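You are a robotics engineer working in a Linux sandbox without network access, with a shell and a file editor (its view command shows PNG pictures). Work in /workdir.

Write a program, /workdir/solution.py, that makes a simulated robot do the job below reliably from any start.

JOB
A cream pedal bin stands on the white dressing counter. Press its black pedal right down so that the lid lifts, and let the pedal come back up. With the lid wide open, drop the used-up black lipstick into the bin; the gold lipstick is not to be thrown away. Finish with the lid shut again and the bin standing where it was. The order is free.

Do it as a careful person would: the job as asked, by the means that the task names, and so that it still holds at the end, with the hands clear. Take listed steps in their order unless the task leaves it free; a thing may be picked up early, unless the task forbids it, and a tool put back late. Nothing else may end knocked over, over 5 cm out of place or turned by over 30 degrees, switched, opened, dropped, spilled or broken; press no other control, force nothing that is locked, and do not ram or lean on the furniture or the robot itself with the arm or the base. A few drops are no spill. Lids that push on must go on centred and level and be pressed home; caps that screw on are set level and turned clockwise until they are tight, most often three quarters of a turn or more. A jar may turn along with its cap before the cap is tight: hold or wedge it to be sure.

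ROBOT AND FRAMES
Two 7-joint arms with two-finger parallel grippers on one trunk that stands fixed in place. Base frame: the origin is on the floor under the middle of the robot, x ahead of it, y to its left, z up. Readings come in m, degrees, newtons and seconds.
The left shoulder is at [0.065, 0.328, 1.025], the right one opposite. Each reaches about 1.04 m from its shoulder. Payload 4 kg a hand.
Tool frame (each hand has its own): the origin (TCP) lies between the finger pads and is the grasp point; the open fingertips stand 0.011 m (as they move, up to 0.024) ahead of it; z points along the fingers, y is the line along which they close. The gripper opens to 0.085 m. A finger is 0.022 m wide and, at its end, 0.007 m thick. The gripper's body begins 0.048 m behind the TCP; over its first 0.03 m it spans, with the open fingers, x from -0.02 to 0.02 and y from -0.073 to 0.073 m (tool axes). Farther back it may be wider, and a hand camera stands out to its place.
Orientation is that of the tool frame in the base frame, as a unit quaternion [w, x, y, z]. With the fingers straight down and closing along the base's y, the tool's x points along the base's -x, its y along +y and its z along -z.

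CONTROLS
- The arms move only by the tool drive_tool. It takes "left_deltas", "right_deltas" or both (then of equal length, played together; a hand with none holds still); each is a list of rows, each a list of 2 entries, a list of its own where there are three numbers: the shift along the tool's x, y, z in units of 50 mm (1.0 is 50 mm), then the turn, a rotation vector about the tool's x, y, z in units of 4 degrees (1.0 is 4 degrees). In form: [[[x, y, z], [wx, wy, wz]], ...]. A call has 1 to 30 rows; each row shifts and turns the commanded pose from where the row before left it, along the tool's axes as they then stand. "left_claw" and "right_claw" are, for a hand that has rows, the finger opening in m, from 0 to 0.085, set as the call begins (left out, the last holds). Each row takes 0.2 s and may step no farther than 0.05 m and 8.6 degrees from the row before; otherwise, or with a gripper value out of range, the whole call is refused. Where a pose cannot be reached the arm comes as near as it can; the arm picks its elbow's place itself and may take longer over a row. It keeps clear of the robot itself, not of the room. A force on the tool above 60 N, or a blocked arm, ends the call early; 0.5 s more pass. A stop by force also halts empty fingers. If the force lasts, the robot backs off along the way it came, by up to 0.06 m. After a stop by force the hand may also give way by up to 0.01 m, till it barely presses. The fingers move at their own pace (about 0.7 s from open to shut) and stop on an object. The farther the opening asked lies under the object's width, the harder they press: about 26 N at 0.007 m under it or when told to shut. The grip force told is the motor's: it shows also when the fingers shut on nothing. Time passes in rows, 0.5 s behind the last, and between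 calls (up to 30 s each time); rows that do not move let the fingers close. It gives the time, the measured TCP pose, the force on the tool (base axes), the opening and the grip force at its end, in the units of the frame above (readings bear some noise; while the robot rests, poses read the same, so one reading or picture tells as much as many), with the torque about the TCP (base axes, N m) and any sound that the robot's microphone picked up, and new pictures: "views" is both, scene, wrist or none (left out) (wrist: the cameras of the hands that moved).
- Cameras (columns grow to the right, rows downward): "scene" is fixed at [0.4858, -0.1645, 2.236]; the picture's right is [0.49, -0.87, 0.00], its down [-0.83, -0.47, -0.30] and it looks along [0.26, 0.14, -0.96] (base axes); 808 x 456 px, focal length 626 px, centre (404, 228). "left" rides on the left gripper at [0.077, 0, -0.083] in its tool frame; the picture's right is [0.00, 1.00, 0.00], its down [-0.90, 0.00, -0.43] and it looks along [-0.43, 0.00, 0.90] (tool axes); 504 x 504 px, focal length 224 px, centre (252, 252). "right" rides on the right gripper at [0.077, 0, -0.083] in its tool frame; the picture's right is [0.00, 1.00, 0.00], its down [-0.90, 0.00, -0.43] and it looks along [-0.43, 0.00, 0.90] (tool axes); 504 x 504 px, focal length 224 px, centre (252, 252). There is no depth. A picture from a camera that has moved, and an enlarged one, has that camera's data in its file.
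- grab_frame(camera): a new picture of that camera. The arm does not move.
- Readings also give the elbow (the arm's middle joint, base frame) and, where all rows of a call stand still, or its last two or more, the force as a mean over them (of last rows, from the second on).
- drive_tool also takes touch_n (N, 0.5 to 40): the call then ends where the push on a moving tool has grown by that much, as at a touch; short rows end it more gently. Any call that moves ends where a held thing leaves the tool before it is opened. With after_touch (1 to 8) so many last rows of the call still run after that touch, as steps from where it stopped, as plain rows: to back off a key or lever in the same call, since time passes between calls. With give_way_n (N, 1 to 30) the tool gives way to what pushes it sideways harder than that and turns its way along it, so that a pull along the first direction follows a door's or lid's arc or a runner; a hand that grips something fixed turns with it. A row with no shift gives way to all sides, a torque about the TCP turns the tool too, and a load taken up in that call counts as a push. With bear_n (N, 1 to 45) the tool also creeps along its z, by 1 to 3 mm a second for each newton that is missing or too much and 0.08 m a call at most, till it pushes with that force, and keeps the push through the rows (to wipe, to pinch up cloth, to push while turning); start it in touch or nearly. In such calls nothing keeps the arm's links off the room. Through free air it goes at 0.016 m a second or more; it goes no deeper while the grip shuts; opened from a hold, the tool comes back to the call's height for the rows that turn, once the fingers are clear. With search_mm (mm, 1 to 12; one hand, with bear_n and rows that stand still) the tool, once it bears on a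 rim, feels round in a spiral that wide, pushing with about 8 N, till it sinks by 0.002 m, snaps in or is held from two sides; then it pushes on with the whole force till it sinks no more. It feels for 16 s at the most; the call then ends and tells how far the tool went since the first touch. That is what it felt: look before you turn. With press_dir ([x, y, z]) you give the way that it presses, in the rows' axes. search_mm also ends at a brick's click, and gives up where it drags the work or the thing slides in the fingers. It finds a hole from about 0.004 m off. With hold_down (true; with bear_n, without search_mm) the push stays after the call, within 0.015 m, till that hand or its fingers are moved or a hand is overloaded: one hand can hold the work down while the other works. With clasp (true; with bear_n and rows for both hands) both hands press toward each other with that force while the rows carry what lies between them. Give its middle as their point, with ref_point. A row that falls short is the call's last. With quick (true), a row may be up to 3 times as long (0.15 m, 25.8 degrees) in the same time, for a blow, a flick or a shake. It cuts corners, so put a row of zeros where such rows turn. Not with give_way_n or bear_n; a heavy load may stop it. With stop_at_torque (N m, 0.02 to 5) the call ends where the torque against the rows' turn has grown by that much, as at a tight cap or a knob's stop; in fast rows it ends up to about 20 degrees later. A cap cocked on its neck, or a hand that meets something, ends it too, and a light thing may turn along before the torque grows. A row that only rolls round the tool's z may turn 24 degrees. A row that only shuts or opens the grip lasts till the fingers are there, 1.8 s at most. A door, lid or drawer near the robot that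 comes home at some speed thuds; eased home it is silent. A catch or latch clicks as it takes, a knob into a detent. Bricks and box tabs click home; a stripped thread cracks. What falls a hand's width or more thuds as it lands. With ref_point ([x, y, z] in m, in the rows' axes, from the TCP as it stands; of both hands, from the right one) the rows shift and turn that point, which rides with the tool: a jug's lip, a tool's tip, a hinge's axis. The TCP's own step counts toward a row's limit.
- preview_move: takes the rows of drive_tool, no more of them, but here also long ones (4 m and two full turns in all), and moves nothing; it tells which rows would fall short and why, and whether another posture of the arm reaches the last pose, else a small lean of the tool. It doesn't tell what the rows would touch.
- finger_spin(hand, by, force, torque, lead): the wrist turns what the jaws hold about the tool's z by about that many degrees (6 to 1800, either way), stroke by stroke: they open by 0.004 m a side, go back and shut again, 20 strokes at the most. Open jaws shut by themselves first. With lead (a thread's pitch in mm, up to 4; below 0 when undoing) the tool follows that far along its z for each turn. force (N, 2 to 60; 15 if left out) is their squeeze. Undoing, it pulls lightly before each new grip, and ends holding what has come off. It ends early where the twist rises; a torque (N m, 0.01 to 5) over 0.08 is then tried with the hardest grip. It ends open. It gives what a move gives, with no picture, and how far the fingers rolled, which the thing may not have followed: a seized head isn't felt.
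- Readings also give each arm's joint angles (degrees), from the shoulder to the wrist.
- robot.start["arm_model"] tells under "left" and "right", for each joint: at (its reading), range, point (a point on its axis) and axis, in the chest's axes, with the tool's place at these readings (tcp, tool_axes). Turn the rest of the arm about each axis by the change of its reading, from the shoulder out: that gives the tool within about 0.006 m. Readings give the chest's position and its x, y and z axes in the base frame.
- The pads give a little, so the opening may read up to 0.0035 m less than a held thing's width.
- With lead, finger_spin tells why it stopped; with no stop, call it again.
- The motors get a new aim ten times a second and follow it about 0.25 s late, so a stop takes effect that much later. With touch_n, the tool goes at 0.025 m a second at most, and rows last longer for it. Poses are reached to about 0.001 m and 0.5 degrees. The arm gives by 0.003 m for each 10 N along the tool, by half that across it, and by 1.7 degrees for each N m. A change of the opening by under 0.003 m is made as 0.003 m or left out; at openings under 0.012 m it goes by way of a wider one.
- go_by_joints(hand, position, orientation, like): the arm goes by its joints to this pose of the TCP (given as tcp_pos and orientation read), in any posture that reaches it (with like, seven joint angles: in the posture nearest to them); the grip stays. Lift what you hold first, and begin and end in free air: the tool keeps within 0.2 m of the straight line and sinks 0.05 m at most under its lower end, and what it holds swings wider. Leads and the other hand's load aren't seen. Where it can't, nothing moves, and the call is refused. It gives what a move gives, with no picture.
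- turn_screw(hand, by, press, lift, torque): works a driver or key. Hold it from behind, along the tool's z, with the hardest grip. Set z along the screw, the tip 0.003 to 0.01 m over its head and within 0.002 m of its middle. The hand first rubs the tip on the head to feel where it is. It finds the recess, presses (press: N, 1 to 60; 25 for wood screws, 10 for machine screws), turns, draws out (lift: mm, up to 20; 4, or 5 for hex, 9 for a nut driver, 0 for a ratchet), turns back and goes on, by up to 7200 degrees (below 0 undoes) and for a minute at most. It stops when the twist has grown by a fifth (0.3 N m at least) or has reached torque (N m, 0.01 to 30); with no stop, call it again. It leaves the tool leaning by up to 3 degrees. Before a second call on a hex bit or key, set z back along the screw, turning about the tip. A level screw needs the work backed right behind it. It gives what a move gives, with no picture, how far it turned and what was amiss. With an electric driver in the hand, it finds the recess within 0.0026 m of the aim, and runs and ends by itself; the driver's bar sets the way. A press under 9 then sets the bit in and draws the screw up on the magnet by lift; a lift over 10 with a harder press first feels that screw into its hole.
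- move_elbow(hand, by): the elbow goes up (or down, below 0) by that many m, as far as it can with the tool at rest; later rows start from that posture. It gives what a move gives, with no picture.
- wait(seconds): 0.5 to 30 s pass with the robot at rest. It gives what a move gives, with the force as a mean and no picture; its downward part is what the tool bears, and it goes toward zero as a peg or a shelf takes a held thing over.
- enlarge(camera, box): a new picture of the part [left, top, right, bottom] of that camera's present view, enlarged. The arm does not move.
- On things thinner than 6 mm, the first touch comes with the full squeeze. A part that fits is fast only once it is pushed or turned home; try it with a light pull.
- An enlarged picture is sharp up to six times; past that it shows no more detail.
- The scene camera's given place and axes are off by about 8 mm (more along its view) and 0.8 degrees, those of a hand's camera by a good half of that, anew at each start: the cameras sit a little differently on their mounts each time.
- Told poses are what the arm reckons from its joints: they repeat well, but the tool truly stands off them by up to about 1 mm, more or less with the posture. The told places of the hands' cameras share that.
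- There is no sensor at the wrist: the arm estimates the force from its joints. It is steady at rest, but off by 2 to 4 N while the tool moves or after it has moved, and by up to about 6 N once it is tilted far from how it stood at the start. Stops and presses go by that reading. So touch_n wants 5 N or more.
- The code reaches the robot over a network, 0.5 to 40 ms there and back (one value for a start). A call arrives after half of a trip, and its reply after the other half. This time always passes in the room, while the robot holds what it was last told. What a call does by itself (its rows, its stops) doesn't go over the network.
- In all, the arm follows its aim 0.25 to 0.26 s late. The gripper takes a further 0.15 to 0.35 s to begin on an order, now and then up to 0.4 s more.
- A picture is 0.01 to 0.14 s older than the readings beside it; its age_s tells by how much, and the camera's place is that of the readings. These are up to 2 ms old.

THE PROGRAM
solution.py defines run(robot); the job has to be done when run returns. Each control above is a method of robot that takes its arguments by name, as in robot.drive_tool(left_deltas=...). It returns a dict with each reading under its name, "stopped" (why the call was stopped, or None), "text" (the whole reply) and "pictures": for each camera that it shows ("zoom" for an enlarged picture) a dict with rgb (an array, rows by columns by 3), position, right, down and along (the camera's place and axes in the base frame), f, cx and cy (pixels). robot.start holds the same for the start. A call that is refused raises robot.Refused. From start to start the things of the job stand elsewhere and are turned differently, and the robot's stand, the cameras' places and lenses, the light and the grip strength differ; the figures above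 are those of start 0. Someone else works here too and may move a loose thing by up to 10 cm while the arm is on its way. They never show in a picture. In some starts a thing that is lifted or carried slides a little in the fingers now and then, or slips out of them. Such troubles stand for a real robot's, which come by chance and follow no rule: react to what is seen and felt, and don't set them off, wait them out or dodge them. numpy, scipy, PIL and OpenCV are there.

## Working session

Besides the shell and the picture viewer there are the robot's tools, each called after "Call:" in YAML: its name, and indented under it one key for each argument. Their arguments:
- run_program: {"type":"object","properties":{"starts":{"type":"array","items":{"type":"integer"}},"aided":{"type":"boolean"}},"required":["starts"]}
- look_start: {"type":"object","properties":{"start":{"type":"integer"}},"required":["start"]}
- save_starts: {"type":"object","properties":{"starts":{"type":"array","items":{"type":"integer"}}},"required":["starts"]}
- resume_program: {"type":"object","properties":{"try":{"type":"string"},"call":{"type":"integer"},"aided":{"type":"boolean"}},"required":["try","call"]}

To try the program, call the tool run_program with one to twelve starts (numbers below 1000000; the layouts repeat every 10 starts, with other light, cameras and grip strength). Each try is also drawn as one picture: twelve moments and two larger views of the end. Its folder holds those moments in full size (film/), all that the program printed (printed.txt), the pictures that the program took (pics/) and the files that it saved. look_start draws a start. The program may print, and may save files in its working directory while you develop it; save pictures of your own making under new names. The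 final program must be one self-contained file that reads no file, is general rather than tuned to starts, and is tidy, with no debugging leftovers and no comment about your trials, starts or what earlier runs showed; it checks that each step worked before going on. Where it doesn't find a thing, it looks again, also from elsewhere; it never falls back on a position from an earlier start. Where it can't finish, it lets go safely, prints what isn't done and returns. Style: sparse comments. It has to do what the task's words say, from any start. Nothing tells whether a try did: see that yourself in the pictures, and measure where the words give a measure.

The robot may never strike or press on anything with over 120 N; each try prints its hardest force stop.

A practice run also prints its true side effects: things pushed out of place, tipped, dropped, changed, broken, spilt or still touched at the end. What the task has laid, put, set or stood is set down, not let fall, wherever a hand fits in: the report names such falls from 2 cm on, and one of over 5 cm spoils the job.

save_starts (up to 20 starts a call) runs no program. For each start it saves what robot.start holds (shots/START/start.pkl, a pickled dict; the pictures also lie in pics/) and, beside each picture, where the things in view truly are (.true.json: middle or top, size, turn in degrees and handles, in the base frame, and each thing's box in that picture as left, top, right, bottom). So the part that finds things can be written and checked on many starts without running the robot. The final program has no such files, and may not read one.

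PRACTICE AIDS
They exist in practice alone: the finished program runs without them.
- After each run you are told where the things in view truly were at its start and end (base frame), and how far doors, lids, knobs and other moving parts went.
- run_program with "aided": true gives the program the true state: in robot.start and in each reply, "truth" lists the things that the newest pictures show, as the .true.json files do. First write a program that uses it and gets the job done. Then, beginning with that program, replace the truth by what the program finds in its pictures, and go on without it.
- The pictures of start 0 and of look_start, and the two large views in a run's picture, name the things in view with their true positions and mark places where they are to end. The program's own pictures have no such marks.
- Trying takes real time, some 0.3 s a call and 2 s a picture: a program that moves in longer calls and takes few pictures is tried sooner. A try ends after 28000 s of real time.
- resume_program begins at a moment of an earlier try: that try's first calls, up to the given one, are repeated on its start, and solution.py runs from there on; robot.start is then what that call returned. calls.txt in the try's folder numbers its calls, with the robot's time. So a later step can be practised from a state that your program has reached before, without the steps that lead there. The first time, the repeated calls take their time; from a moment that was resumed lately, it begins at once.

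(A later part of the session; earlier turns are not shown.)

View /workdir/runs/005_start4/film.png

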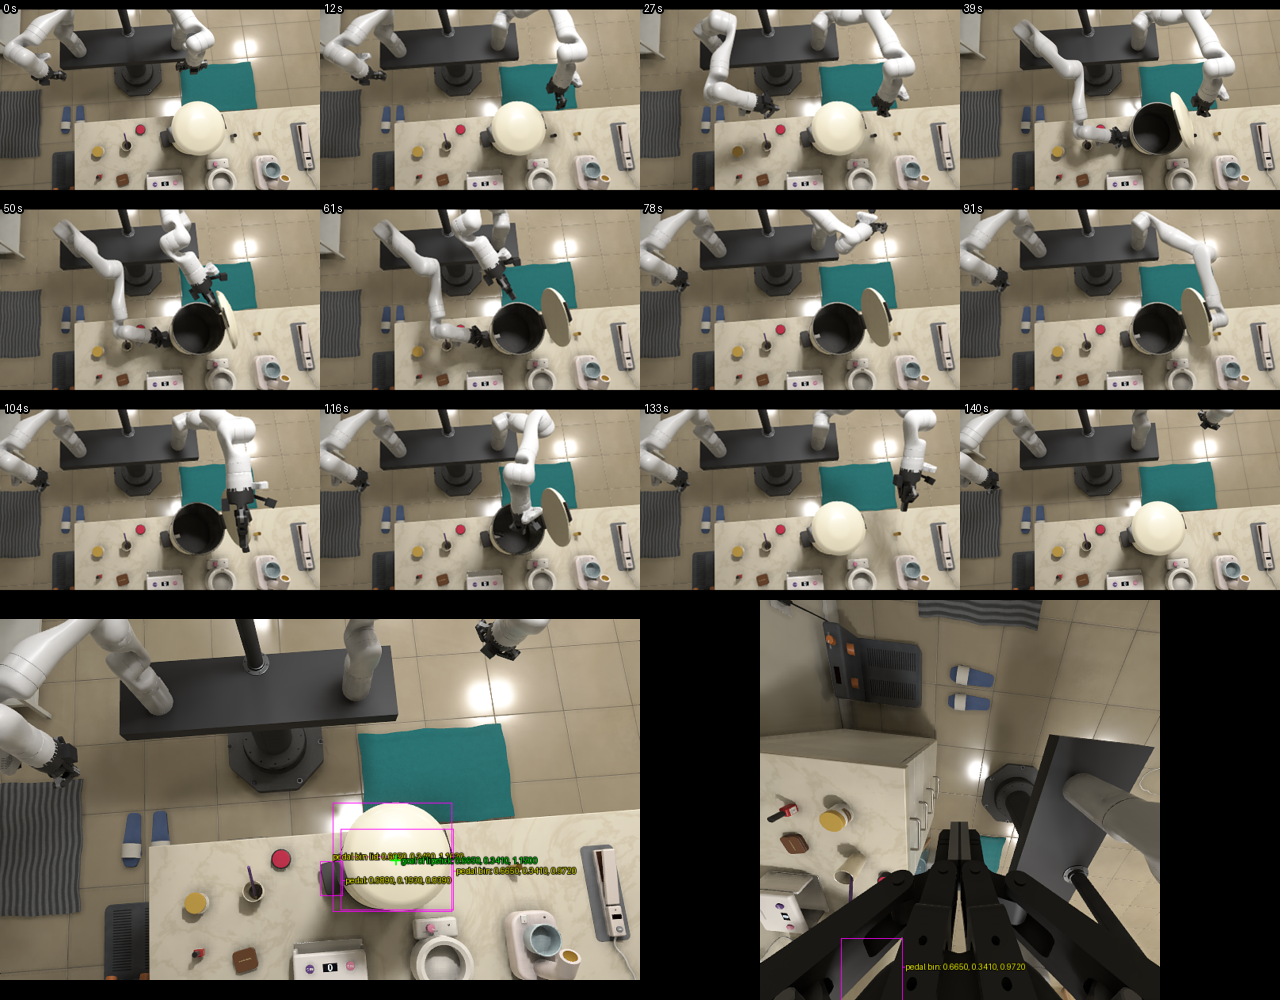

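```bash
cd /workdir && ls -la . src runs && cat src/a_geo.py
```

```text
.:
total 120
drwxr-xr-x  7 agent agent  4096 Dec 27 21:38 .
drwxr-xr-x 22 root  root   4096 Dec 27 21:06 ..
-rw-r--r--  1 agent agent  1524 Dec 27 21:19 base.py
-rw-r--r--  1 agent agent  1199 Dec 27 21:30 dev.py
-rw-r--r--  1 agent agent  3005 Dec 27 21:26 exp.py
-rw-r--r--  1 agent agent  1701 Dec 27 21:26 kin.py
-rw-r--r--  1 agent agent   675 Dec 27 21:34 layouts.py
-rw-r--r--  1 agent agent  3225 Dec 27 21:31 lib.py
-rw-r--r--  1 agent agent   456 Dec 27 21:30 mont.py
-rw-r--r--  1 agent agent  1420 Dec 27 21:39 o1
-rw-r--r--  1 agent agent  4970 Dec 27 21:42 o2
drwxr-xr-x  2 agent agent  4096 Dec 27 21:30 pics
drwxr-xr-x  6 agent agent  4096 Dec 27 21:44 runs
drwxr-xr-x 22 agent agent  4096 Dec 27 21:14 shots
-rw-r--r--  1 agent agent 31870 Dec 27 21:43 solution.py
drwxr-xr-x  2 agent agent  4096 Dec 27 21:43 src
drwxr-xr-x  3 agent agent  4096 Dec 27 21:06 start0
-rw-r--r--  1 agent agent  1139 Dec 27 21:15 t2.py
-rw-r--r--  1 agent agent  1185 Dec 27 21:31 t3.py
-rw-r--r--  1 agent agent  1039 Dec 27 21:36 t4.py
-rw-r--r--  1 agent agent  1633 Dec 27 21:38 t5.py
-rw-r--r--  1 agent agent   736 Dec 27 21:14 tr.py

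runs:
total 24
drwxr-xr-x 6 agent agent 4096 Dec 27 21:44 .
drwxr-xr-x 7 agent agent 4096 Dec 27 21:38 ..
drwxr-xr-x 3 agent agent 4096 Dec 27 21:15 002_start9
drwxr-xr-x 4 agent agent 4096 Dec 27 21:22 003_start1
drwxr-xr-x 4 agent agent 4096 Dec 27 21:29 004_start4
drwxr-xr-x 4 agent agent 4096 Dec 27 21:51 005_start4

src:
total 52
drwxr-xr-x 2 agent agent  4096 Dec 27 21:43 .
drwxr-xr-x 7 agent agent  4096 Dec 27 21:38 ..
-rw-r--r-- 1 agent agent  8326 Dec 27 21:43 a_geo.py
-rw-r--r-- 1 agent agent   468 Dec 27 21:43 b_stub.py
-rw-r--r-- 1 agent agent 11807 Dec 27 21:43 c_plan.py
-rw-r--r-- 1 agent agent  3563 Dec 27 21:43 d_body.py
-rw-r--r-- 1 agent agent   412 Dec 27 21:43 dev_log.py
-rw-r--r-- 1 agent agent  6619 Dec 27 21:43 e_job.py
"""Open the pedal bin by its pedal, drop the black lipstick in and shut the lid again."""
import cv2
import numpy as np
from scipy import ndimage
from scipy.optimize import minimize
from scipy.spatial import cKDTree
from scipy.spatial.transform import Rotation

HANDS = ("left", "right")
UP = np.array([0.0, 0.0, 1.0])

# Sizes of the furniture and the things (m, degrees).
TOP, DEPTH = 0.80, 0.60
CUPBOARD_FRONT, CUPBOARD_BOTTOM = 0.43, 1.18
BIN_R, RIM, DOME = 0.125, 1.149, 0.033
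PEDAL_TOP, PEDAL_MID, PEDAL_TRAVEL = 0.844, 0.152, 0.027
LID_LIFTED, LID_WIDE = 67.0, 94.0
STICK_R, STICK_LEN = 0.0105, 0.072

TIP = 0.012  # the ball that stands for the shut fingertips lies this far ahead of the TCP
CAMERA = np.array([0.077, 0.0, -0.083])
PADS, FINGERS = 4, 10  # so many of the hand's first balls are its pads, and its whole fingers
DROP_OPENING = 0.045

rng = np.random.default_rng(1)


class Setback(Exception):
    """A step did not work out; it may be tried again."""


def unit(v):
    v = np.asarray(v, float)
    return v / np.linalg.norm(v, axis=-1, keepdims=True)


def heading(angle):
    return np.stack([np.cos(angle), np.sin(angle), np.zeros_like(angle)], -1)


def leaning(azimuth, tilt):
    """Direction that leans from straight down by tilt, toward azimuth."""
    return heading(azimuth) * np.sin(tilt)[..., None] - UP * np.cos(tilt)[..., None]


def outside(*excess):
    """Signed distance to a box-like solid, from the excess along each of its axes."""
    excess = np.broadcast_arrays(*excess)
    return np.sqrt(sum(np.maximum(e, 0) ** 2 for e in excess)) + np.minimum(np.maximum.reduce(excess), 0)


def line(a, b, steps):
    """Points after a, up to b; the steps run along the last axis but one."""
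    s = np.linspace(0, 1, steps + 1)[1:, None]
    return a[..., None, :] * (1 - s) + b[..., None, :] * s


def hand_balls(opening, loaded=False):
    """Rows of x, y, z, radius in the tool frame that cover the gripper and the wrist."""
    w, k = opening / 2, opening / 0.085
    tip = TIP - 0.013 * k * k
    near, far = np.array([w + 0.019, -0.028 - 0.013 * k]), np.array([0.049 + 0.013 * k, -0.062 - 0.022 * k])
    balls = [(0, s * (w + 0.004), z, 0.0125) for z in (tip, tip - 0.02) for s in (-1, 1)]
    balls += [(0, s * y, z, 0.019) for y, z in (near, (near + far) / 2, far) for s in (-1, 1)]
    balls += [(0, s * 0.018, -0.075, 0.028) for s in (-1, 1)]
    balls += [(0.066, y, -0.149, 0.024) for y in (-0.028, 0, 0.028)]
    balls += [(0.08, 0, -0.096, 0.024), (0.052, 0, -0.11, 0.016), (-0.04, 0, -0.1, 0.026)]
    balls += [(0, 0, z, 0.042) for z in (-0.12, -0.16, -0.2, -0.24)]
    return np.array(balls + [(0, 0, -0.275, 0.052), (0, 0, -0.31, 0.062)] + [(0, 0, 0, 0.045)] * loaded)


class Arm:
    def __init__(self, model, chest, axes):
        self.at = np.radians(model["at"])
        self.low, self.high = np.radians(model["range"]).T
        self.points = np.array(model["point"]) @ axes + chest
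        self.axes = unit(np.array(model["axis"]) @ axes)
        self.tcp = np.array(model["tcp"]) @ axes + chest
        self.frame = Rotation.from_matrix((np.array(model["tool_axes"]) @ axes).T).as_matrix()
        self.shoulder = self.points[1]
        self.cross = np.cross(np.eye(3), self.axes[:, None, :])
        self.cross2 = self.cross @ self.cross

    def forward(self, q):
        """Tool places and frames, joint points and joint axes for rows of joint angles."""
        turn = (q - self.at)[:, :, None, None]
        R, shift = np.tile(np.eye(3), (len(q), 1, 1)), np.zeros((len(q), 3))
        points, axes = np.zeros((2, len(q), 7, 3))
        for i in range(7):
            points[:, i], axes[:, i] = R @ self.points[i] + shift, R @ self.axes[i]
            R = R @ (np.eye(3) + np.sin(turn[:, i]) * self.cross[i] + (1 - np.cos(turn[:, i])) * self.cross2[i])
            shift = points[:, i] - R @ self.points[i]
        return R @ self.tcp + shift, R @ self.frame, points, axes

    def inverse(self, p, R, q, rounds):
        """Joint angles near q that reach the poses, and what is left of the error."""
        for _ in range(rounds):
            p0, R0, points, axes = self.forward(q)
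            twist = Rotation.from_matrix(R @ R0.transpose(0, 2, 1)).as_rotvec()
            error = np.hstack([p - p0, 0.3 * twist])
            Jt = np.concatenate([np.cross(axes, p0[:, None] - points), 0.3 * axes], 2)
            step = (Jt @ np.linalg.solve(Jt.transpose(0, 2, 1) @ Jt + 1e-4 * np.eye(6), error[..., None]))[..., 0]
            step /= np.maximum(1, np.abs(step).max(1, keepdims=True) / 0.5)
            q = np.clip(q + step, self.low + 0.1, self.high - 0.1)
        return q, np.linalg.norm(error, axis=1)

    def balls(self, q, hand):
        """Centres and radii of the hand's balls, followed by those of forearm and upper arm."""
        p, R, points, _ = self.forward(q)
        centres = [p[:, None] + hand[:, :3] @ R.transpose(0, 2, 1),
                   line(points[:, 5], points[:, 3], 5), line(points[:, 3], points[:, 1], 5)]
        radii = [0.052, 0.046, 0.05, 0.062, 0.075, 0.062, 0.055, 0.055, 0.062, 0.075]
        return np.concatenate(centres, 1), np.concatenate([hand[:, 3], radii])


class Bin:
    def __init__(self, x, y, yaw):
        self.pose = np.array([x, y, yaw])
        self.centre = np.array([x, y, 0.0])
        self.front = heading(yaw)
        self.side = np.cross(UP, self.front)
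        self.axes = np.array([self.front, self.side, UP])
        self.pedal = self.point(PEDAL_MID, 0, PEDAL_TOP)

    def point(self, front, side, z):
        return self.centre + np.stack(np.broadcast_arrays(front, side, z), -1) @ self.axes

    def lid_point(self, angle, along, side, above):
        """Point of the lid, measured from its hinge and from its underside."""
        c, s = np.cos(np.radians(angle)), np.sin(np.radians(angle))
        return self.point(along * c - above * s - BIN_R, side, RIM + along * s + above * c)

    def local(self, X):
        return np.moveaxis((X - self.centre) @ self.axes.T, -1, 0)

    def body_distance(self, X):
        a, b, z = self.local(X)
        radius = np.hypot(a, b)
        wall = outside(np.abs(radius - BIN_R + 0.005) - 0.005, z - RIM)
        return np.minimum(wall, outside(radius - BIN_R, z - RIM + 0.15))

    def pedal_distance(self, X):
        a, b, z = self.local(X)
        return outside(np.abs(a - PEDAL_MID) - 0.025, np.abs(b) - 0.046, z - PEDAL_TOP)

    def lid_distance(self, X, angle):
        a, b, z = self.local(X)
        c, s = np.cos(np.radians(angle)), np.sin(np.radians(angle))
        along, above = (a + BIN_R) * c + (z - RIM) * s, (z - RIM) * c - (a + BIN_R) * s
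        radius = np.hypot(along - BIN_R, b)
        dome = DOME * np.sqrt(1 - 0.9 * np.minimum(radius / BIN_R, 1) ** 2)
        tab = outside(np.abs(along - 0.25) - 0.018, np.abs(b) - 0.037, np.abs(above) - 0.004)
        return np.minimum(tab, outside(radius - BIN_R, np.maximum(above - dome, -above)))


class Room:
    """What the arms have to keep clear of."""

    def __init__(self, pedal_bin, inward, edge):
        self.bin, self.inward, self.edge = pedal_bin, inward, edge
        self.lid = 0.0
        self.clutter = None

    def over(self, X):
        """How far behind the counter's front edge."""
        return X @ self.inward - self.edge

    def gap(self, C, r, lids, low=False, pedal=True):
        """Least gap of the balls; unless low, all the space that things on the counter could fill is avoided."""
        over, z = self.over(C), C[..., 2]
        gaps = [self.bin.lid_distance(C, angle) for angle in lids]
        gaps += [self.bin.body_distance(C), DEPTH - over, outside(CUPBOARD_FRONT - over, CUPBOARD_BOTTOM - z),
                 np.hypot(C[..., 0] + 0.02, C[..., 1]) - 0.06, outside(C[..., 0] - 0.2, z - 0.76)]
        if not low:
            return (np.minimum.reduce(gaps + [outside(-over, z - 0.93 - 0.45 * np.maximum(over, 0))]) - r).min(-1)
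        if pedal:
            gaps.append(self.bin.pedal_distance(C))
        if self.clutter is not None:
            gaps.append(np.minimum(self.clutter.query(C, distance_upper_bound=0.13)[0], 0.13))
        # The counter's height is known well, so it needs less of a margin.
        counter = 2 * (outside(-over, z - TOP) - r) + 0.005
        return np.minimum(np.minimum.reduce(gaps) - r, counter).min(-1)
```

```bash
cd /workdir && cat src/c_plan.py src/d_body.py
```

```text
class Paths:
    """Candidates for one action: straight tool paths that begin high over the counter.

    points is candidates x steps x 3, lids holds the lid angles to avoid at each step,
    and from step touch on the first so many working balls may touch.
    """

    def __init__(self, points, R, balls, lids, bias, touch=np.inf, working=PADS, low=False):
        self.points, self.R, self.balls, self.lids, self.bias = points, R, balls, lids, bias
        self.touch, self.working, self.low = touch, working, low

    def gap(self, room, step, C, r):
        skip = self.working if step >= self.touch else 0
        return room.gap(C[:, skip:], r[skip:], self.lids[step], self.low and step > 0, pedal=step < self.touch)


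class Plan:
    def __init__(self, hand, points, R, q, balls, cost, gap):
        self.hand, self.points, self.R, self.q, self.balls, self.cost, self.gap = hand, points, R, q, balls, cost, gap


def tightness(gaps):
    """Cost of the gaps along a path (steps x candidates)."""
    cost = 8 * np.maximum(0, 1 - gaps / 0.05) ** 2
    return 0.7 * cost.max(0) + 0.3 * cost.mean(0)


def robot_gap(arm, C, r, other):
    """Gap to the arm's own shoulder and foot, and to the other arm's balls."""
    own = np.array([arm.shoulder - UP * z for z in (0, 0.1, 0.2)])
    gap = (np.linalg.norm(C[:, :-8, None] - own, axis=-1) - r[:-8, None] - 0.08).min((1, 2))
    if other is not None:
        D, s = other
        squared = np.sum(C * C, -1)[..., None] + np.sum(D * D, -1) - 2 * C @ D.T
        gap = np.minimum(gap, (np.sqrt(np.maximum(squared, 0)) - r[:, None] - s - 0.02).min((1, 2)))
    return gap


def hand_costs(room, arm, paths):
    """First rating of the candidates, by the hand alone and the stretch of the arm."""
    stretch = np.linalg.norm(paths.points - 0.31 * paths.R[:, None, :, 2] - arm.shoulder, axis=-1)
    far = stretch.max(1)
    cost = paths.bias + 25 * np.maximum(0, far - 0.68) + 300 * np.maximum(0, far - 0.72)
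    cost += 60 * np.maximum(0, 0.33 - stretch.min(1))
    index = np.argsort(np.maximum(far, 0.72), kind="stable")[:1200]
    offsets = paths.balls[:, :3] @ paths.R[index].transpose(0, 2, 1)
    gaps = np.array([paths.gap(room, k, paths.points[index, k, None] + offsets, paths.balls[:, 3])
                     for k in range(len(paths.lids))])
    rated = np.full(len(cost), np.inf)
    rated[index] = cost[index] + tightness(gaps)
    return rated


def arm_costs(room, arm, paths, q, now, other):
    """Follows each candidate with the whole arm from the posture nearest to q."""
    track, gaps, miss = [], [], 0
    for k in range(len(paths.lids)):
        q, error = arm.inverse(paths.points[:, k], paths.R, q, 4 if k else 18)
        C, r = arm.balls(q, paths.balls)
        gaps.append(np.minimum(paths.gap(room, k, C, r), robot_gap(arm, C, r, other)))
        track.append(q)
        miss = np.maximum(miss, error)
    track, gaps = np.stack(track, 1), np.array(gaps)
    slack = np.minimum(track - arm.low, arm.high - track)
    jerk = np.abs(np.diff(track, axis=1)).max((1, 2), initial=0)
    cost = (paths.bias + tightness(gaps) + 12 * np.maximum(0, 0.3 - slack.min((1, 2)))
            + 4 * np.maximum(0, 0.65 - slack[..., 3].min(1)) + 10 * np.maximum(0, jerk - 0.3)
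            + 0.35 * np.linalg.norm(track[:, 0] - now, axis=1))
    workable = (miss < 0.002) & (gaps.min(0) > 0.006) & (gaps[0] > 0.015)
    return cost + 100 * ~workable + 500 * miss, track, gaps.min(0)


def best_plans(room, hand, arm, now, action, other=None):
    """Searches an action's parameters and the arm's posture; gives the workable plans, best first.

    The action is a function of azimuth, roll and further parameters, with the ranges of those.
    """
    build, ranges = action
    low, high = np.array([(0, 2 * np.pi)] * 2 + ranges, float).T

    def vary(u, spread):
        u = u + rng.normal(0, spread, u.shape) * (high - low) * np.r_[0.5, 1, np.full(len(ranges), 2)]
        u[:, 2:] = np.clip(u[:, 2:], low[2:], high[2:])
        return u

    u = rng.uniform(low, high, (12000, len(low)))
    for spread in (0.08, 0.05, None):
        u = u[np.argsort(hand_costs(room, arm, build(*u.T)) + rng.uniform(0, 1.5, len(u)))[:120]]
        if spread:
            u = np.vstack([u, vary(np.repeat(u, 8, 0), spread)])
    u = np.repeat(u, 7, 0)
    q = now + rng.normal(size=(len(u), 7)) * rng.uniform(0.1, 1.5, (len(u), 1))
    for spread in (0.05, 0.03, None):
        paths = build(*u.T)
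        cost, track, gap = arm_costs(room, arm, paths, np.clip(q, arm.low + 0.3, arm.high - 0.3), now, other)
        best = np.argsort(cost)[:40]
        if spread:
            u = np.vstack([u[best], vary(np.repeat(u[best], 7, 0), spread)])
            q = np.vstack([track[best, 0], np.repeat(track[best, 0], 7, 0) + rng.normal(0, 0.2, (280, 7))])
    return [Plan(hand, paths.points[i], paths.R[i], track[i], paths.balls, cost[i], gap[i])
            for i in best if cost[i] < 100]


def joint_path(arm, start, goal, gap):
    """Corners of a short, free path in joint space, or None; gap tells the room for rows of angles."""
    ends = np.array([start, goal])
    end_gaps = gap(ends)

    def free(q):
        away = np.abs(q[:, None] - ends).max(-1)
        return gap(q) > np.minimum(0.04, (end_gaps - 0.004 + 0.06 * away).min(1))

    def clear(a, b):
        return free(line(a, b, 2 + int(np.abs(a - b).max() / 0.04))).all()

    def sweep(a, b):
        return np.linalg.norm((a - b) * [1.5, 1.5, 1.2, 1.2, 0.8, 0.8, 0.3], axis=-1)

    if clear(start, goal):
        return [start, goal]
    for spread in (0.25, 0.45, 0.7, 1.0):
        vias = start + (goal - start) * rng.uniform(0, 1, (500, 1)) + rng.normal(0, spread, (500, 7))
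        vias = np.clip(vias, arm.low + 0.25, arm.high - 0.25)
        vias = vias[free(vias)]
        vias = vias[np.argsort(sweep(start, vias) + sweep(vias, goal))[:120]]
        firsts, lasts = [], []
        for via in vias:
            first, last = clear(start, via), clear(via, goal)
            if first and last:
                return [start, via, goal]
            if first or last:
                (firsts if first else lasts).append(via)
        for a in firsts[:12]:
            for b in lasts[:12]:
                if clear(a, b):
                    return [start, a, b, goal]
    return None


def tool_frame(azimuth, tilt, roll):
    """The fingers lean from straight down toward azimuth; at roll 0 the camera is on the upper side."""
    z, x = leaning(azimuth, tilt), leaning(azimuth, tilt + np.pi / 2)
    x = x * np.cos(roll)[:, None] + np.cross(z, x) * np.sin(roll)[:, None]
    return np.stack([x, np.cross(z, x), z], -1)


def approach(hover, entry, steps):
    return np.concatenate([hover[:, None], line(hover, entry, steps)], 1)


def pressing(room):
    def build(azimuth, roll, tilt, side, dx, dy, rise):
        R = tool_frame(azimuth, tilt, roll)
        touch = room.bin.point(PEDAL_MID + 0.005, side, PEDAL_TOP + 0.014) - TIP * R[:, :, 2]
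        entry = touch + UP * 0.06
        points = np.concatenate([approach(entry + np.stack([dx, dy, rise], -1), entry, 6),
                                 line(entry, touch - UP * PEDAL_TRAVEL, 3)], 1)
        lids = [(0.0,)] * 9 + [(0.0, 20.0, 45.0, LID_LIFTED)]
        return Paths(points, R, hand_balls(0), lids, 15 * np.abs(side) + 0.8 * tilt ** 2, touch=6, low=True)
    return build, [(0, 1.2), (-0.02, 0.02), (-0.15, 0.15), (-0.15, 0.15), (0.1, 0.3)]


def pushing_lid(room, start, end):
    """The shut fingers come in beside the lid and follow its arc, so as to leave it at the end angle."""
    way, balls = np.sign(end - start), hand_balls(0)
    face = -0.013 if way > 0 else 0.035
    angles = np.linspace(start, end, 4)
    ahead = [(LID_WIDE + 10,) if way > 0 else np.linspace(a - 15, 0, 4) for a in angles]

    def build(azimuth, roll, tilt, around, inset, stand_off, short, dx, dy, dz):
        R = tool_frame(azimuth, tilt, roll)
        along, side = BIN_R + (BIN_R - inset) * np.cos(around), (BIN_R - inset) * np.sin(around)
        entry = room.bin.lid_point(start, along, side, face - way * stand_off)
        hover = entry - unit(R[:, :, 2] + np.stack([dx, dy, dz], -1)) * 0.09
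        stroke = np.stack([room.bin.lid_point(a, along, side, face - way * short) for a in angles], 1)
        points = np.concatenate([approach(hover, entry, 3), stroke], 1) - TIP * R[:, None, :, 2]
        fingers = points[:, -1, None] + balls[:FINGERS, :3] @ R.transpose(0, 2, 1)
        contact = (room.bin.lid_distance(fingers, end) - balls[:FINGERS, 3]).min(1)
        bias = (8 * (0.23 - along) + 60 * np.maximum(0, 0.035 - inset) + 40 * short
                + 600 * np.maximum(0, (np.abs(contact) if way > 0 else contact) - 0.002))
        return Paths(points, R, balls, [(start,)] * 4 + ahead, bias, touch=4, working=FINGERS)
    return build, [(0, 2.2), (-1.8, 1.8), (0.018, 0.045), (0.02, 0.06), (0, 0.02)] + [(-0.55, 0.55)] * 3


def grasping(room, stick, opening):
    def build(azimuth, roll, tilt, higher, dx, dy, rise):
        skew = np.abs(np.sin(azimuth - stick.yaw)) * stick.lying
        R = tool_frame(azimuth, tilt, np.pi * np.round(roll / np.pi))
        target = stick.centre * (1, 1, 0) + UP * (TOP + 0.04 + higher[:, None])
        if stick.lying:
            target -= R[:, :, 2] * 0.014
            target[:, 2] = TOP + 0.003 + 0.024 * np.cos(tilt) + 0.011 * np.sin(tilt)
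        entry = target + unit(0.4 * UP - R[:, :, 2]) * 0.1
        points = np.concatenate([approach(entry + np.stack([dx, dy, rise], -1), entry, 6), line(entry, target, 3)], 1)
        bias = 0.9 * tilt + 40 * higher + 15 * skew ** 2 + 100 * (skew > 0.55) + 50 * (0.07 - opening)
        return Paths(points, R, hand_balls(opening), [(room.lid,)] * 10, bias, low=True)
    return build, [(0, 1.4), (0, 0.022), (-0.15, 0.15), (-0.15, 0.15), (0.06, 0.3)]


def dropping(room):
    def build(azimuth, roll, tilt, front, side, height):
        target = room.bin.point(front, side, RIM + height)
        hover = target + UP * np.maximum(0.01, 0.1 - height)[:, None]
        R = tool_frame(azimuth, tilt, roll)
        bias = 14 * height + 300 * (front ** 2 + side ** 2) + 100 * (np.hypot(front, side) > 0.075)
        bias += 30 * np.maximum(0, np.abs(R[:, 2, 1]) - 0.2)  # no finger under the lipstick
        return Paths(approach(hover, target, 2), R, hand_balls(DROP_OPENING, True), [(LID_WIDE,)] * 3, bias)
    return build, [(0, 1.7), (-0.06, 0.07), (-0.07, 0.07), (-0.02, 0.25)]


def looking(room, target, distance):
    """Three viewpoints side by side from which the target is not hidden by the bin."""
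    def build(azimuth, roll, tilt, away):
        R = tool_frame(azimuth, tilt, roll)
        eye = target - unit(R[:, :, 2] - 0.1 * R[:, :, 0]) * away[:, None]
        corners = np.array([(-0.02, -0.035, 0), (0.04, 0, 0), (-0.02, 0.035, 0)]) - CAMERA
        rays = line(target, eye, 10)
        sight = np.minimum(room.bin.body_distance(rays), room.bin.lid_distance(rays, room.lid))
        hidden = np.maximum(0, 0.015 + 0.008 * np.arange(10) - sight).max(1)
        bias = 2 * tilt ** 2 + 3 * np.abs(away / distance - 1) + 200 * hidden
        return Paths(eye[:, None] + corners @ R.transpose(0, 2, 1), R, hand_balls(0.085), [(room.lid,)] * 3, bias)
    return build, [(0, 1.1), (0.8 * distance, 1.8 * distance)]


def resting(room, arm):
    def build(azimuth, roll, tilt, x, y, z):
        points = arm.shoulder + np.stack([x, y * np.sign(arm.shoulder[1]), z], -1)
        near = np.linalg.norm((points - room.bin.centre)[:, :2], axis=1)
        bias = 20 * np.maximum(0, 0.5 - near) + 6 * np.maximum(0, room.over(points) + 0.05)
        return Paths(points[:, None], tool_frame(azimuth, tilt, roll), hand_balls(0.085), [(room.lid,)], bias)
    return build, [(0, 1.2), (0.05, 0.35), (-0.05, 0.3), (0.1, 0.4)]


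class Body:
    """The robot's controls, in terms of poses in the base frame."""

    def __init__(self, robot):
        self.robot, self.state = robot, robot.start
        chest, axes = np.array(robot.start["chest position"]), np.array(robot.start["chest axes"])
        self.arms = {hand: Arm(robot.start["arm_model"][hand], chest, axes) for hand in HANDS}

    def joints(self, hand):
        return np.radians(self.state[hand + "_joint angles"])

    def pose(self, hand):
        R = Rotation.from_quat(np.roll(self.state[hand + "_orientation"], -1)).as_matrix()
        return np.array(self.state[hand + "_tcp_pos"]), R

    def opening(self, hand):
        return self.state[hand + "_opening"]

    def force(self, hand):
        return np.array(self.state[hand + "_ft_force"])

    def holding(self, hand):
        return 0.012 < self.opening(hand) < 0.03

    def balls(self, hand, q=None):
        C, r = self.arms[hand].balls((self.joints(hand) if q is None else q)[None], hand_balls(self.opening(hand)))
        return C[0], r

    def picture(self, camera):
        return self.robot.grab_frame(camera=camera)["pictures"][camera]

    def wait(self, seconds):
        self.state = self.robot.wait(seconds=seconds)

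    def grip(self, hand, opening):
        self.state = self.robot.drive_tool(**{hand + "_deltas": [[[0, 0, 0], [0, 0, 0]]], hand + "_claw": opening})
        self.wait(0.5)

    def shift(self, hand, by, step=0.02, turn=(0, 0, 0), **options):
        """Moves the tool in a straight line; tells whether it got through without a stop."""
        R = self.pose(hand)[1]
        rows = int(np.clip(np.ceil(max(np.linalg.norm(by) / step, np.linalg.norm(turn) / 0.08)), 1, 30))
        turn = np.array(turn) / rows
        deltas = [[(Rotation.from_rotvec(-k * turn).apply(by @ R) / rows / 0.05).tolist(),
                   (np.degrees(turn) / 4).tolist()] for k in range(rows)]
        self.state = self.robot.drive_tool(**{hand + "_deltas": deltas}, **options)
        log('shift',hand,np.round(by,3),self.state[hand+'_tcp_pos'],self.force(hand),self.opening(hand),self.state['stopped'],state=self.state) #DEV
        return not self.state["stopped"]

    def slide(self, hand, p, R, step=0.02, **options):
        p0, R0 = self.pose(hand)
        return self.shift(hand, p - p0, step, Rotation.from_matrix(R0.T @ R).as_rotvec(), **options)

    def swing(self, hand, goal):
        """Goes by the joints, in legs so short that the tool stays near each leg's chord."""
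        arm, start = self.arms[hand], self.joints(hand)
        p, R = arm.forward(line(start, goal, 12))[:2]
        chord = line(self.pose(hand)[0], p[-1], 12)
        if np.linalg.norm(p - chord, axis=1).max() > 0.06 or (chord - p)[:, 2].max() > 0.03:
            if np.abs(goal - start).max() > 0.3:
                return self.swing(hand, (start + goal) / 2) and self.swing(hand, goal)
        orientation = np.roll(Rotation.from_matrix(R[-1]).as_quat(), 1).tolist()
        try:
            self.state = self.robot.go_by_joints(hand=hand, position=p[-1].tolist(), orientation=orientation,
                                                 like=np.degrees(goal).tolist())
        except self.robot.Refused as e:
            log('REFUSED',hand,e,np.degrees(start).round(),np.degrees(goal).round()) #DEV
            return False
        log('swing',hand,np.degrees(goal).round(),'off',np.degrees(self.joints(hand)-goal).round(),self.state['stopped'],state=self.state) #DEV
        return not self.state["stopped"] and np.abs(self.joints(hand) - goal).max() < 0.6
```

```bash
cd /workdir && cat src/e_job.py src/b_stub.py src/dev_log.py layouts.py tr.py dev.py mont.py t5.py
```

```text
def other_hand(hand):
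    return HANDS[1 - HANDS.index(hand)]


class Job:
    def __init__(self, robot):
        self.body = Body(robot)
        self.eyes = Eyes(self.body)
        self.room = None

    def plans(self, hand, action, other=None):
        return best_plans(self.room, hand, self.body.arms[hand], self.body.joints(hand), action, other)

    def travel(self, plans, loaded=False):
        """Takes the arm to the start of the first plan that it finds a way to."""
        for plan in plans[:12:3]:
            hand, arm = plan.hand, self.body.arms[plan.hand]
            balls, other = hand_balls(self.body.opening(hand), loaded), self.body.balls(other_hand(hand))

            def gap(q):
                C, r = arm.balls(q, balls)
                least = np.minimum(self.room.gap(C, r, (self.room.lid,)), robot_gap(arm, C, r, other))
                return np.minimum(least, self.room.over(C[:, 0])) if loaded else least

            path = joint_path(arm, self.body.joints(hand), plan.q[0], gap)
            log('travel',hand,'cost %.1f gap %.3f tilt %.0f'%(plan.cost,plan.gap,np.degrees(np.arccos(-plan.R[2,2]))),path and len(path)) #DEV
            if path and all(self.body.swing(hand, q) for q in path[1:]):
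                return plan
            if loaded and not self.body.holding(hand):
                raise Setback("the lipstick slipped out of the fingers")
        raise Setback("no free way for the arm")

    def rest(self, hand):
        action = resting(self.room, self.body.arms[hand])
        self.travel(self.plans(hand, action, self.body.balls(other_hand(hand))))

    def best_hand(self, action):
        found = [plans for plans in (self.plans(hand, action) for hand in HANDS) if plans]
        if not found:
            raise Setback("out of reach")
        return min(found, key=lambda plans: plans[0].cost)

    def make_way(self, plans):
        """Takes the other arm back if it stands near these plans."""
        hand = plans[0].hand
        arm, other = self.body.arms[hand], self.body.balls(other_hand(hand))
        q = np.vstack([line(self.body.joints(hand), plans[0].q[0], 8)] + [plan.q for plan in plans[:12:3]])
        if robot_gap(arm, *arm.balls(q, plans[0].balls), other).min() < 0.08:
            self.rest(other_hand(hand))
        return plans

    def scan(self, target, distance):
        plan = self.travel(self.make_way(self.best_hand(looking(self.room, target, distance))))
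        pictures = [self.body.picture(plan.hand)]
        for point in plan.points[1:]:
            self.body.slide(plan.hand, point, plan.R)
            pictures.append(self.body.picture(plan.hand))
        return pictures

    def follow(self, plan, *steps, **options):
        return all(self.body.slide(plan.hand, plan.points[k], plan.R, **options) for k in steps)

    def press(self, plan):
        body, hand = self.body, plan.hand
        self.follow(plan, 6)
        body.picture(hand)
        body.slide(hand, plan.points[-1] + UP * 0.004, plan.R, step=0.004, touch_n=40)
        for _ in range(10):
            z, f = body.pose(hand)[0][2], body.force(hand)[2]
            body.shift(hand, -UP * 0.0025)
            if z - body.pose(hand)[0][2] < 0.0012 and body.force(hand)[2] > f + 2.5:
                break
        log('pressed depth vs plan',body.pose(hand)[0][2]-plan.points[-1][2]) #DEV
        tr(body.robot.grab_frame(camera='scene')) #DEV

    def open_lid(self):
        options = []
        for hand in HANDS:
            presses = self.plans(hand, pressing(self.room))
            if presses:
                widen = pushing_lid(self.room, LID_LIFTED, 91)
                pushes = self.plans(other_hand(hand), widen, self.body.balls(hand, presses[0].q[-1]))
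                if pushes:
                    options.append((presses[0].cost + pushes[0].cost, presses))
        presses = min(options, key=lambda option: option[0])[1]
        self.make_way(presses)
        for hand in HANDS:
            self.body.grip(hand, 0.0)
        press = self.travel(presses)
        self.press(press)
        self.room.lid = LID_LIFTED
        push = self.travel(self.plans(other_hand(press.hand), widen, self.body.balls(press.hand)))
        self.follow(push, 3)
        self.body.picture(push.hand)
        self.follow(push, 5, 7, step=0.008, touch_n=8)
        self.body.wait(1)
        tr(self.body.robot.grab_frame(camera='scene')) #DEV
        self.follow(push, 3, 0)
        self.room.lid = LID_WIDE
        self.follow(press, 6, step=0.008)
        self.follow(press, 0)
        self.rest(press.hand)
        self.rest(push.hand)
        tr(self.body.robot.grab_frame(camera='scene')) #DEV

    def throw(self, stick):
        options = []
        for hand in HANDS:
            drops = self.plans(hand, dropping(self.room))
            for opening in (0.07, 0.048):
                grasps = self.plans(hand, grasping(self.room, stick, opening))
                if grasps and drops:
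                    options.append((grasps[0].cost + drops[0].cost, opening, grasps))
        _, opening, grasps = min(options, key=lambda option: option[0])
        hand = grasps[0].hand
        self.body.grip(hand, opening)
        grasp = self.travel(self.make_way(grasps))
        self.body.picture(hand)
        self.follow(grasp, 6)
        tr(self.body.robot.grab_frame(camera=hand)) #DEV
        self.follow(grasp, 9, step=0.01, touch_n=10)
        self.body.grip(hand, 0.0)
        log('grip',self.body.opening(hand)) #DEV
        self.follow(grasp, 6, 0)
        self.body.picture(hand)
        drop = self.travel(self.plans(hand, dropping(self.room), self.body.balls(other_hand(hand))), loaded=True)
        self.follow(drop, 2)
        self.body.picture(hand)
        self.body.grip(hand, DROP_OPENING)
        log('dropped',state=self.body.state) #DEV
        tr(self.body.robot.grab_frame(camera=hand)) #DEV
        self.follow(drop, 0)

    def shut_lid(self):
        plans = self.make_way(self.best_hand(pushing_lid(self.room, LID_WIDE, 73)))
        self.body.grip(plans[0].hand, 0.0)
        push = self.travel(plans)
        self.follow(push, 3)
        self.follow(push, 5, 7, step=0.008, touch_n=8)
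        self.body.wait(2)
        log('shut',state=self.body.state) #DEV
        self.follow(push, 3, 0)
        self.room.lid = 0.0
        for hand in HANDS:
            self.rest(hand)
        tr(self.body.robot.grab_frame(camera='scene')) #DEV


def run(robot):
    job = Job(robot)
    job.room, stick = job.eyes.stub()
    job.scan(job.room.bin.pedal, 0.45)
    job.scan(stick.centre, 0.45)
    job.open_lid()
    job.throw(stick)
    job.shut_lid()

class Stick:
    def __init__(self, centre, yaw=None):
        self.centre, self.lying, self.yaw = np.array(centre), yaw is not None, yaw or 0.0
class Eyes:
    def __init__(self, body): self.body = body
    def stub(self):
        b=[t for t in self.body.robot.start['truth'] if t['name']=='pedal bin'][0]
        s=min(L,key=lambda k:np.linalg.norm(np.array(L[k][0])-b['centre'][:2]))
        c,a,n,e,l=lay(s); room=Room(Bin(*c,a),n,e)
        return room,Stick(l)

def log(*a,state=None):
    extra=''
    if state is not None:
        known=('time','left_','right_','chest','left j','right j')
        extra=' t=%s '%state['time']+' | '.join(l for l in state['text'].split('\n') if not l.startswith(known))
    print(*a,extra)
def tr(o):
    print('   TRUTH',[(t['name'],t.get('now',t['centre'])) for t in o.get('truth',[]) if 'pedal' in t['name'] or t['name']=='lipstick'])
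import numpy as np
# bin xy, pedal dir, counter yaw, black lipstick xy (development only)
L={0:((0.796,-0.058),135.6,45,(0.643,0.134)),1:((0.707,-0.073),-178.7,0,(0.75,0.14)),2:((0.666,-0.201),-134.4,-45,(0.912,-0.007)),
3:((0.667,0.053),143.2,45,(0.573,0.205)),4:((0.665,0.341),-80.7,0,(0.7,0.59)),5:((0.719,-0.17),-128,-45,(0.983,0.064)),
6:((0.811,0.035),132.3,45,(0.643,0.276)),7:((0.528,0.366),-136.2,45,(0.396,0.523)),8:((0.754,-0.199),-129.7,-45,(0.983,-0.007)),9:((0.667,-0.268),-54,-45,(0.841,-0.148))}
def lay(s):
    c,a,y,l=L[s%10]; n=np.array([np.cos(np.radians(y)),np.sin(np.radians(y)),0])
    return c,np.radians(a),n,float(n[:2]@l-0.18),np.array([*l,0.836])
import json,pickle,numpy as np
def truth(s):
    T={}
    for c in ['scene','left','right']:
        for t in json.load(open(f'shots/{s}/pics/000_{c}.true.json'))['things']:
            T[(t['name'],tuple(t['centre']))]=t
    return list(T.values())
def start(s): return pickle.load(open(f'shots/{s}/start.pkl','rb'))
if __name__=='__main__':
  for s in range(20):
    print('---',s, start(s)['pictures']['scene']['position'], start(s)['pictures']['scene']['f'], start(s)['left_tcp_pos'], start(s)['right_tcp_pos'],start(s)['chest position'])
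    for t in sorted(truth(s),key=lambda t:t['name']):
        if ('pedal' in t['name'] or 'lipstick'==t['name']): print('  ',{k:v for k,v in t.items() if k not in('box','moves','tilt','now')})
import json,numpy as np,cv2
from PIL import Image
def load(path):
    path=path[:-4] if path.endswith('.png') else path
    d=json.load(open(path+'.json')); d={k:np.array(v) if isinstance(v,list) else v for k,v in d.items()}
    d['rgb']=np.array(Image.open(path+'.png').convert('RGB')); return d
def proj(pic,X):
    v=np.asarray(X)-pic['position']; z=v@pic['along']
    return np.stack([pic['cx']+pic['f']*(v@pic['right'])/z,pic['cy']+pic['f']*(v@pic['down'])/z],-1)
def ortho(pic,o,ex,ey,xr,yr,res,grid=0.02):
    xs=np.arange(xr[0],xr[1],res); ys=np.arange(yr[0],yr[1],res)
    X=np.array(o)+xs[None,:,None]*np.array(ex)+ys[:,None,None]*np.array(ey)
    uv=(proj(pic,X)-0.5).astype(np.float32)
    im=cv2.remap(pic['rgb'],uv[...,0],uv[...,1],cv2.INTER_CUBIC)
    if grid:
      ov=im.copy()
      for g in np.arange(np.ceil(xr[0]/grid),xr[1]/grid):
        u=int(round((g*grid-xr[0])/res)); cv2.line(ov,(u,0),(u,im.shape[0]),(255,0,0) if g%5==0 else (0,160,255),1)
      for g in np.arange(np.ceil(yr[0]/grid),yr[1]/grid):
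        u=int(round((g*grid-yr[0])/res)); cv2.line(ov,(0,u),(im.shape[1],u),(255,0,0) if g%5==0 else (0,160,255),1)
      im=cv2.addWeighted(im,0.6,ov,0.4,0)
    return im
import sys
from PIL import Image
def mont(files,out,cols,w):
    ims=[Image.open(f).convert('RGB') for f in files]
    ims=[i.resize((w,int(w*i.height/i.width)),Image.LANCZOS) for i in ims]
    h=max(i.height for i in ims); rows=-(-len(ims)//cols)
    m=Image.new('RGB',(cols*w,rows*h))
    for k,i in enumerate(ims): m.paste(i,(k%cols*w,k//cols*h))
    m.save(out)
if __name__=='__main__': mont(sys.argv[4:],sys.argv[1],int(sys.argv[2]),int(sys.argv[3]))
import time,sys
exec(open('src/a_geo.py').read()+open('src/c_plan.py').read())
from tr import start
from layouts import lay
class St: pass
g=np.random.default_rng(5)
def rnd():
    while True:
        y=g.choice([0,45,-45]); n=heading(np.radians(y)); t=np.cross(UP,n)
        c=np.array([g.uniform(0.52,0.82),g.uniform(-0.3,0.38),0]); e=c@n-0.14
        l=c+n*0.04+t*g.uniform(0.18,0.35)+UP*0.836
        rel=g.choice([0,90,180,270])
        if 0.36<e<0.58 and np.linalg.norm((l-[0.065,0.328,0])[:2])<0.985: return c[:2],np.radians(y+rel+g.uniform(-10,10)),n,e,l
for s in range(int(sys.argv[1]),int(sys.argv[2])):
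    d=start(s%10); c,a,n,e,l=lay(s) if s<10 else rnd()
    arms={h:Arm(d['arm_model'][h],np.array(d['chest position']),np.array(d['chest axes'])) for h in HANDS}
    room=Room(Bin(*c,a),n,e); st=St(); st.centre=l; st.lying=False; st.yaw=0
    def P(h,act,other=None):
        p=best_plans(room,h,arms[h],arms[h].at,act,other); return p[0] if p else None
    f=lambda p:'%4.1f/%2.0f'%(p.cost,p.gap*1000) if p else '   -   '
    o='%2d bin %5.2f %5.2f cy%4.0f rel%4.0f |'%(s,*c,np.degrees(np.arctan2(n[1],n[0])),(np.degrees(a-np.arctan2(n[1],n[0]))+45)%360-45)
    for h,k in (HANDS,HANDS[::-1]):
        p=P(h,pressing(room)); w=P(k,pushing_lid(room,LID_LIFTED,91),[(x[0] if x.ndim>1 else x) for x in arms[h].balls(p.q[-1:],p.balls)]) if p else None
        o+=' P%s %s W %s'%(h[0],f(p),f(w))
    room.lid=LID_WIDE; o+=' |'
    for h in HANDS: o+=' G%s %s D %s'%(h[0],f(P(h,grasping(room,st))),f(P(h,dropping(room))))
    o+=' | S '+' '.join(f(P(h,pushing_lid(room,LID_WIDE,73))) for h in HANDS)
    print(o,flush=True)
```

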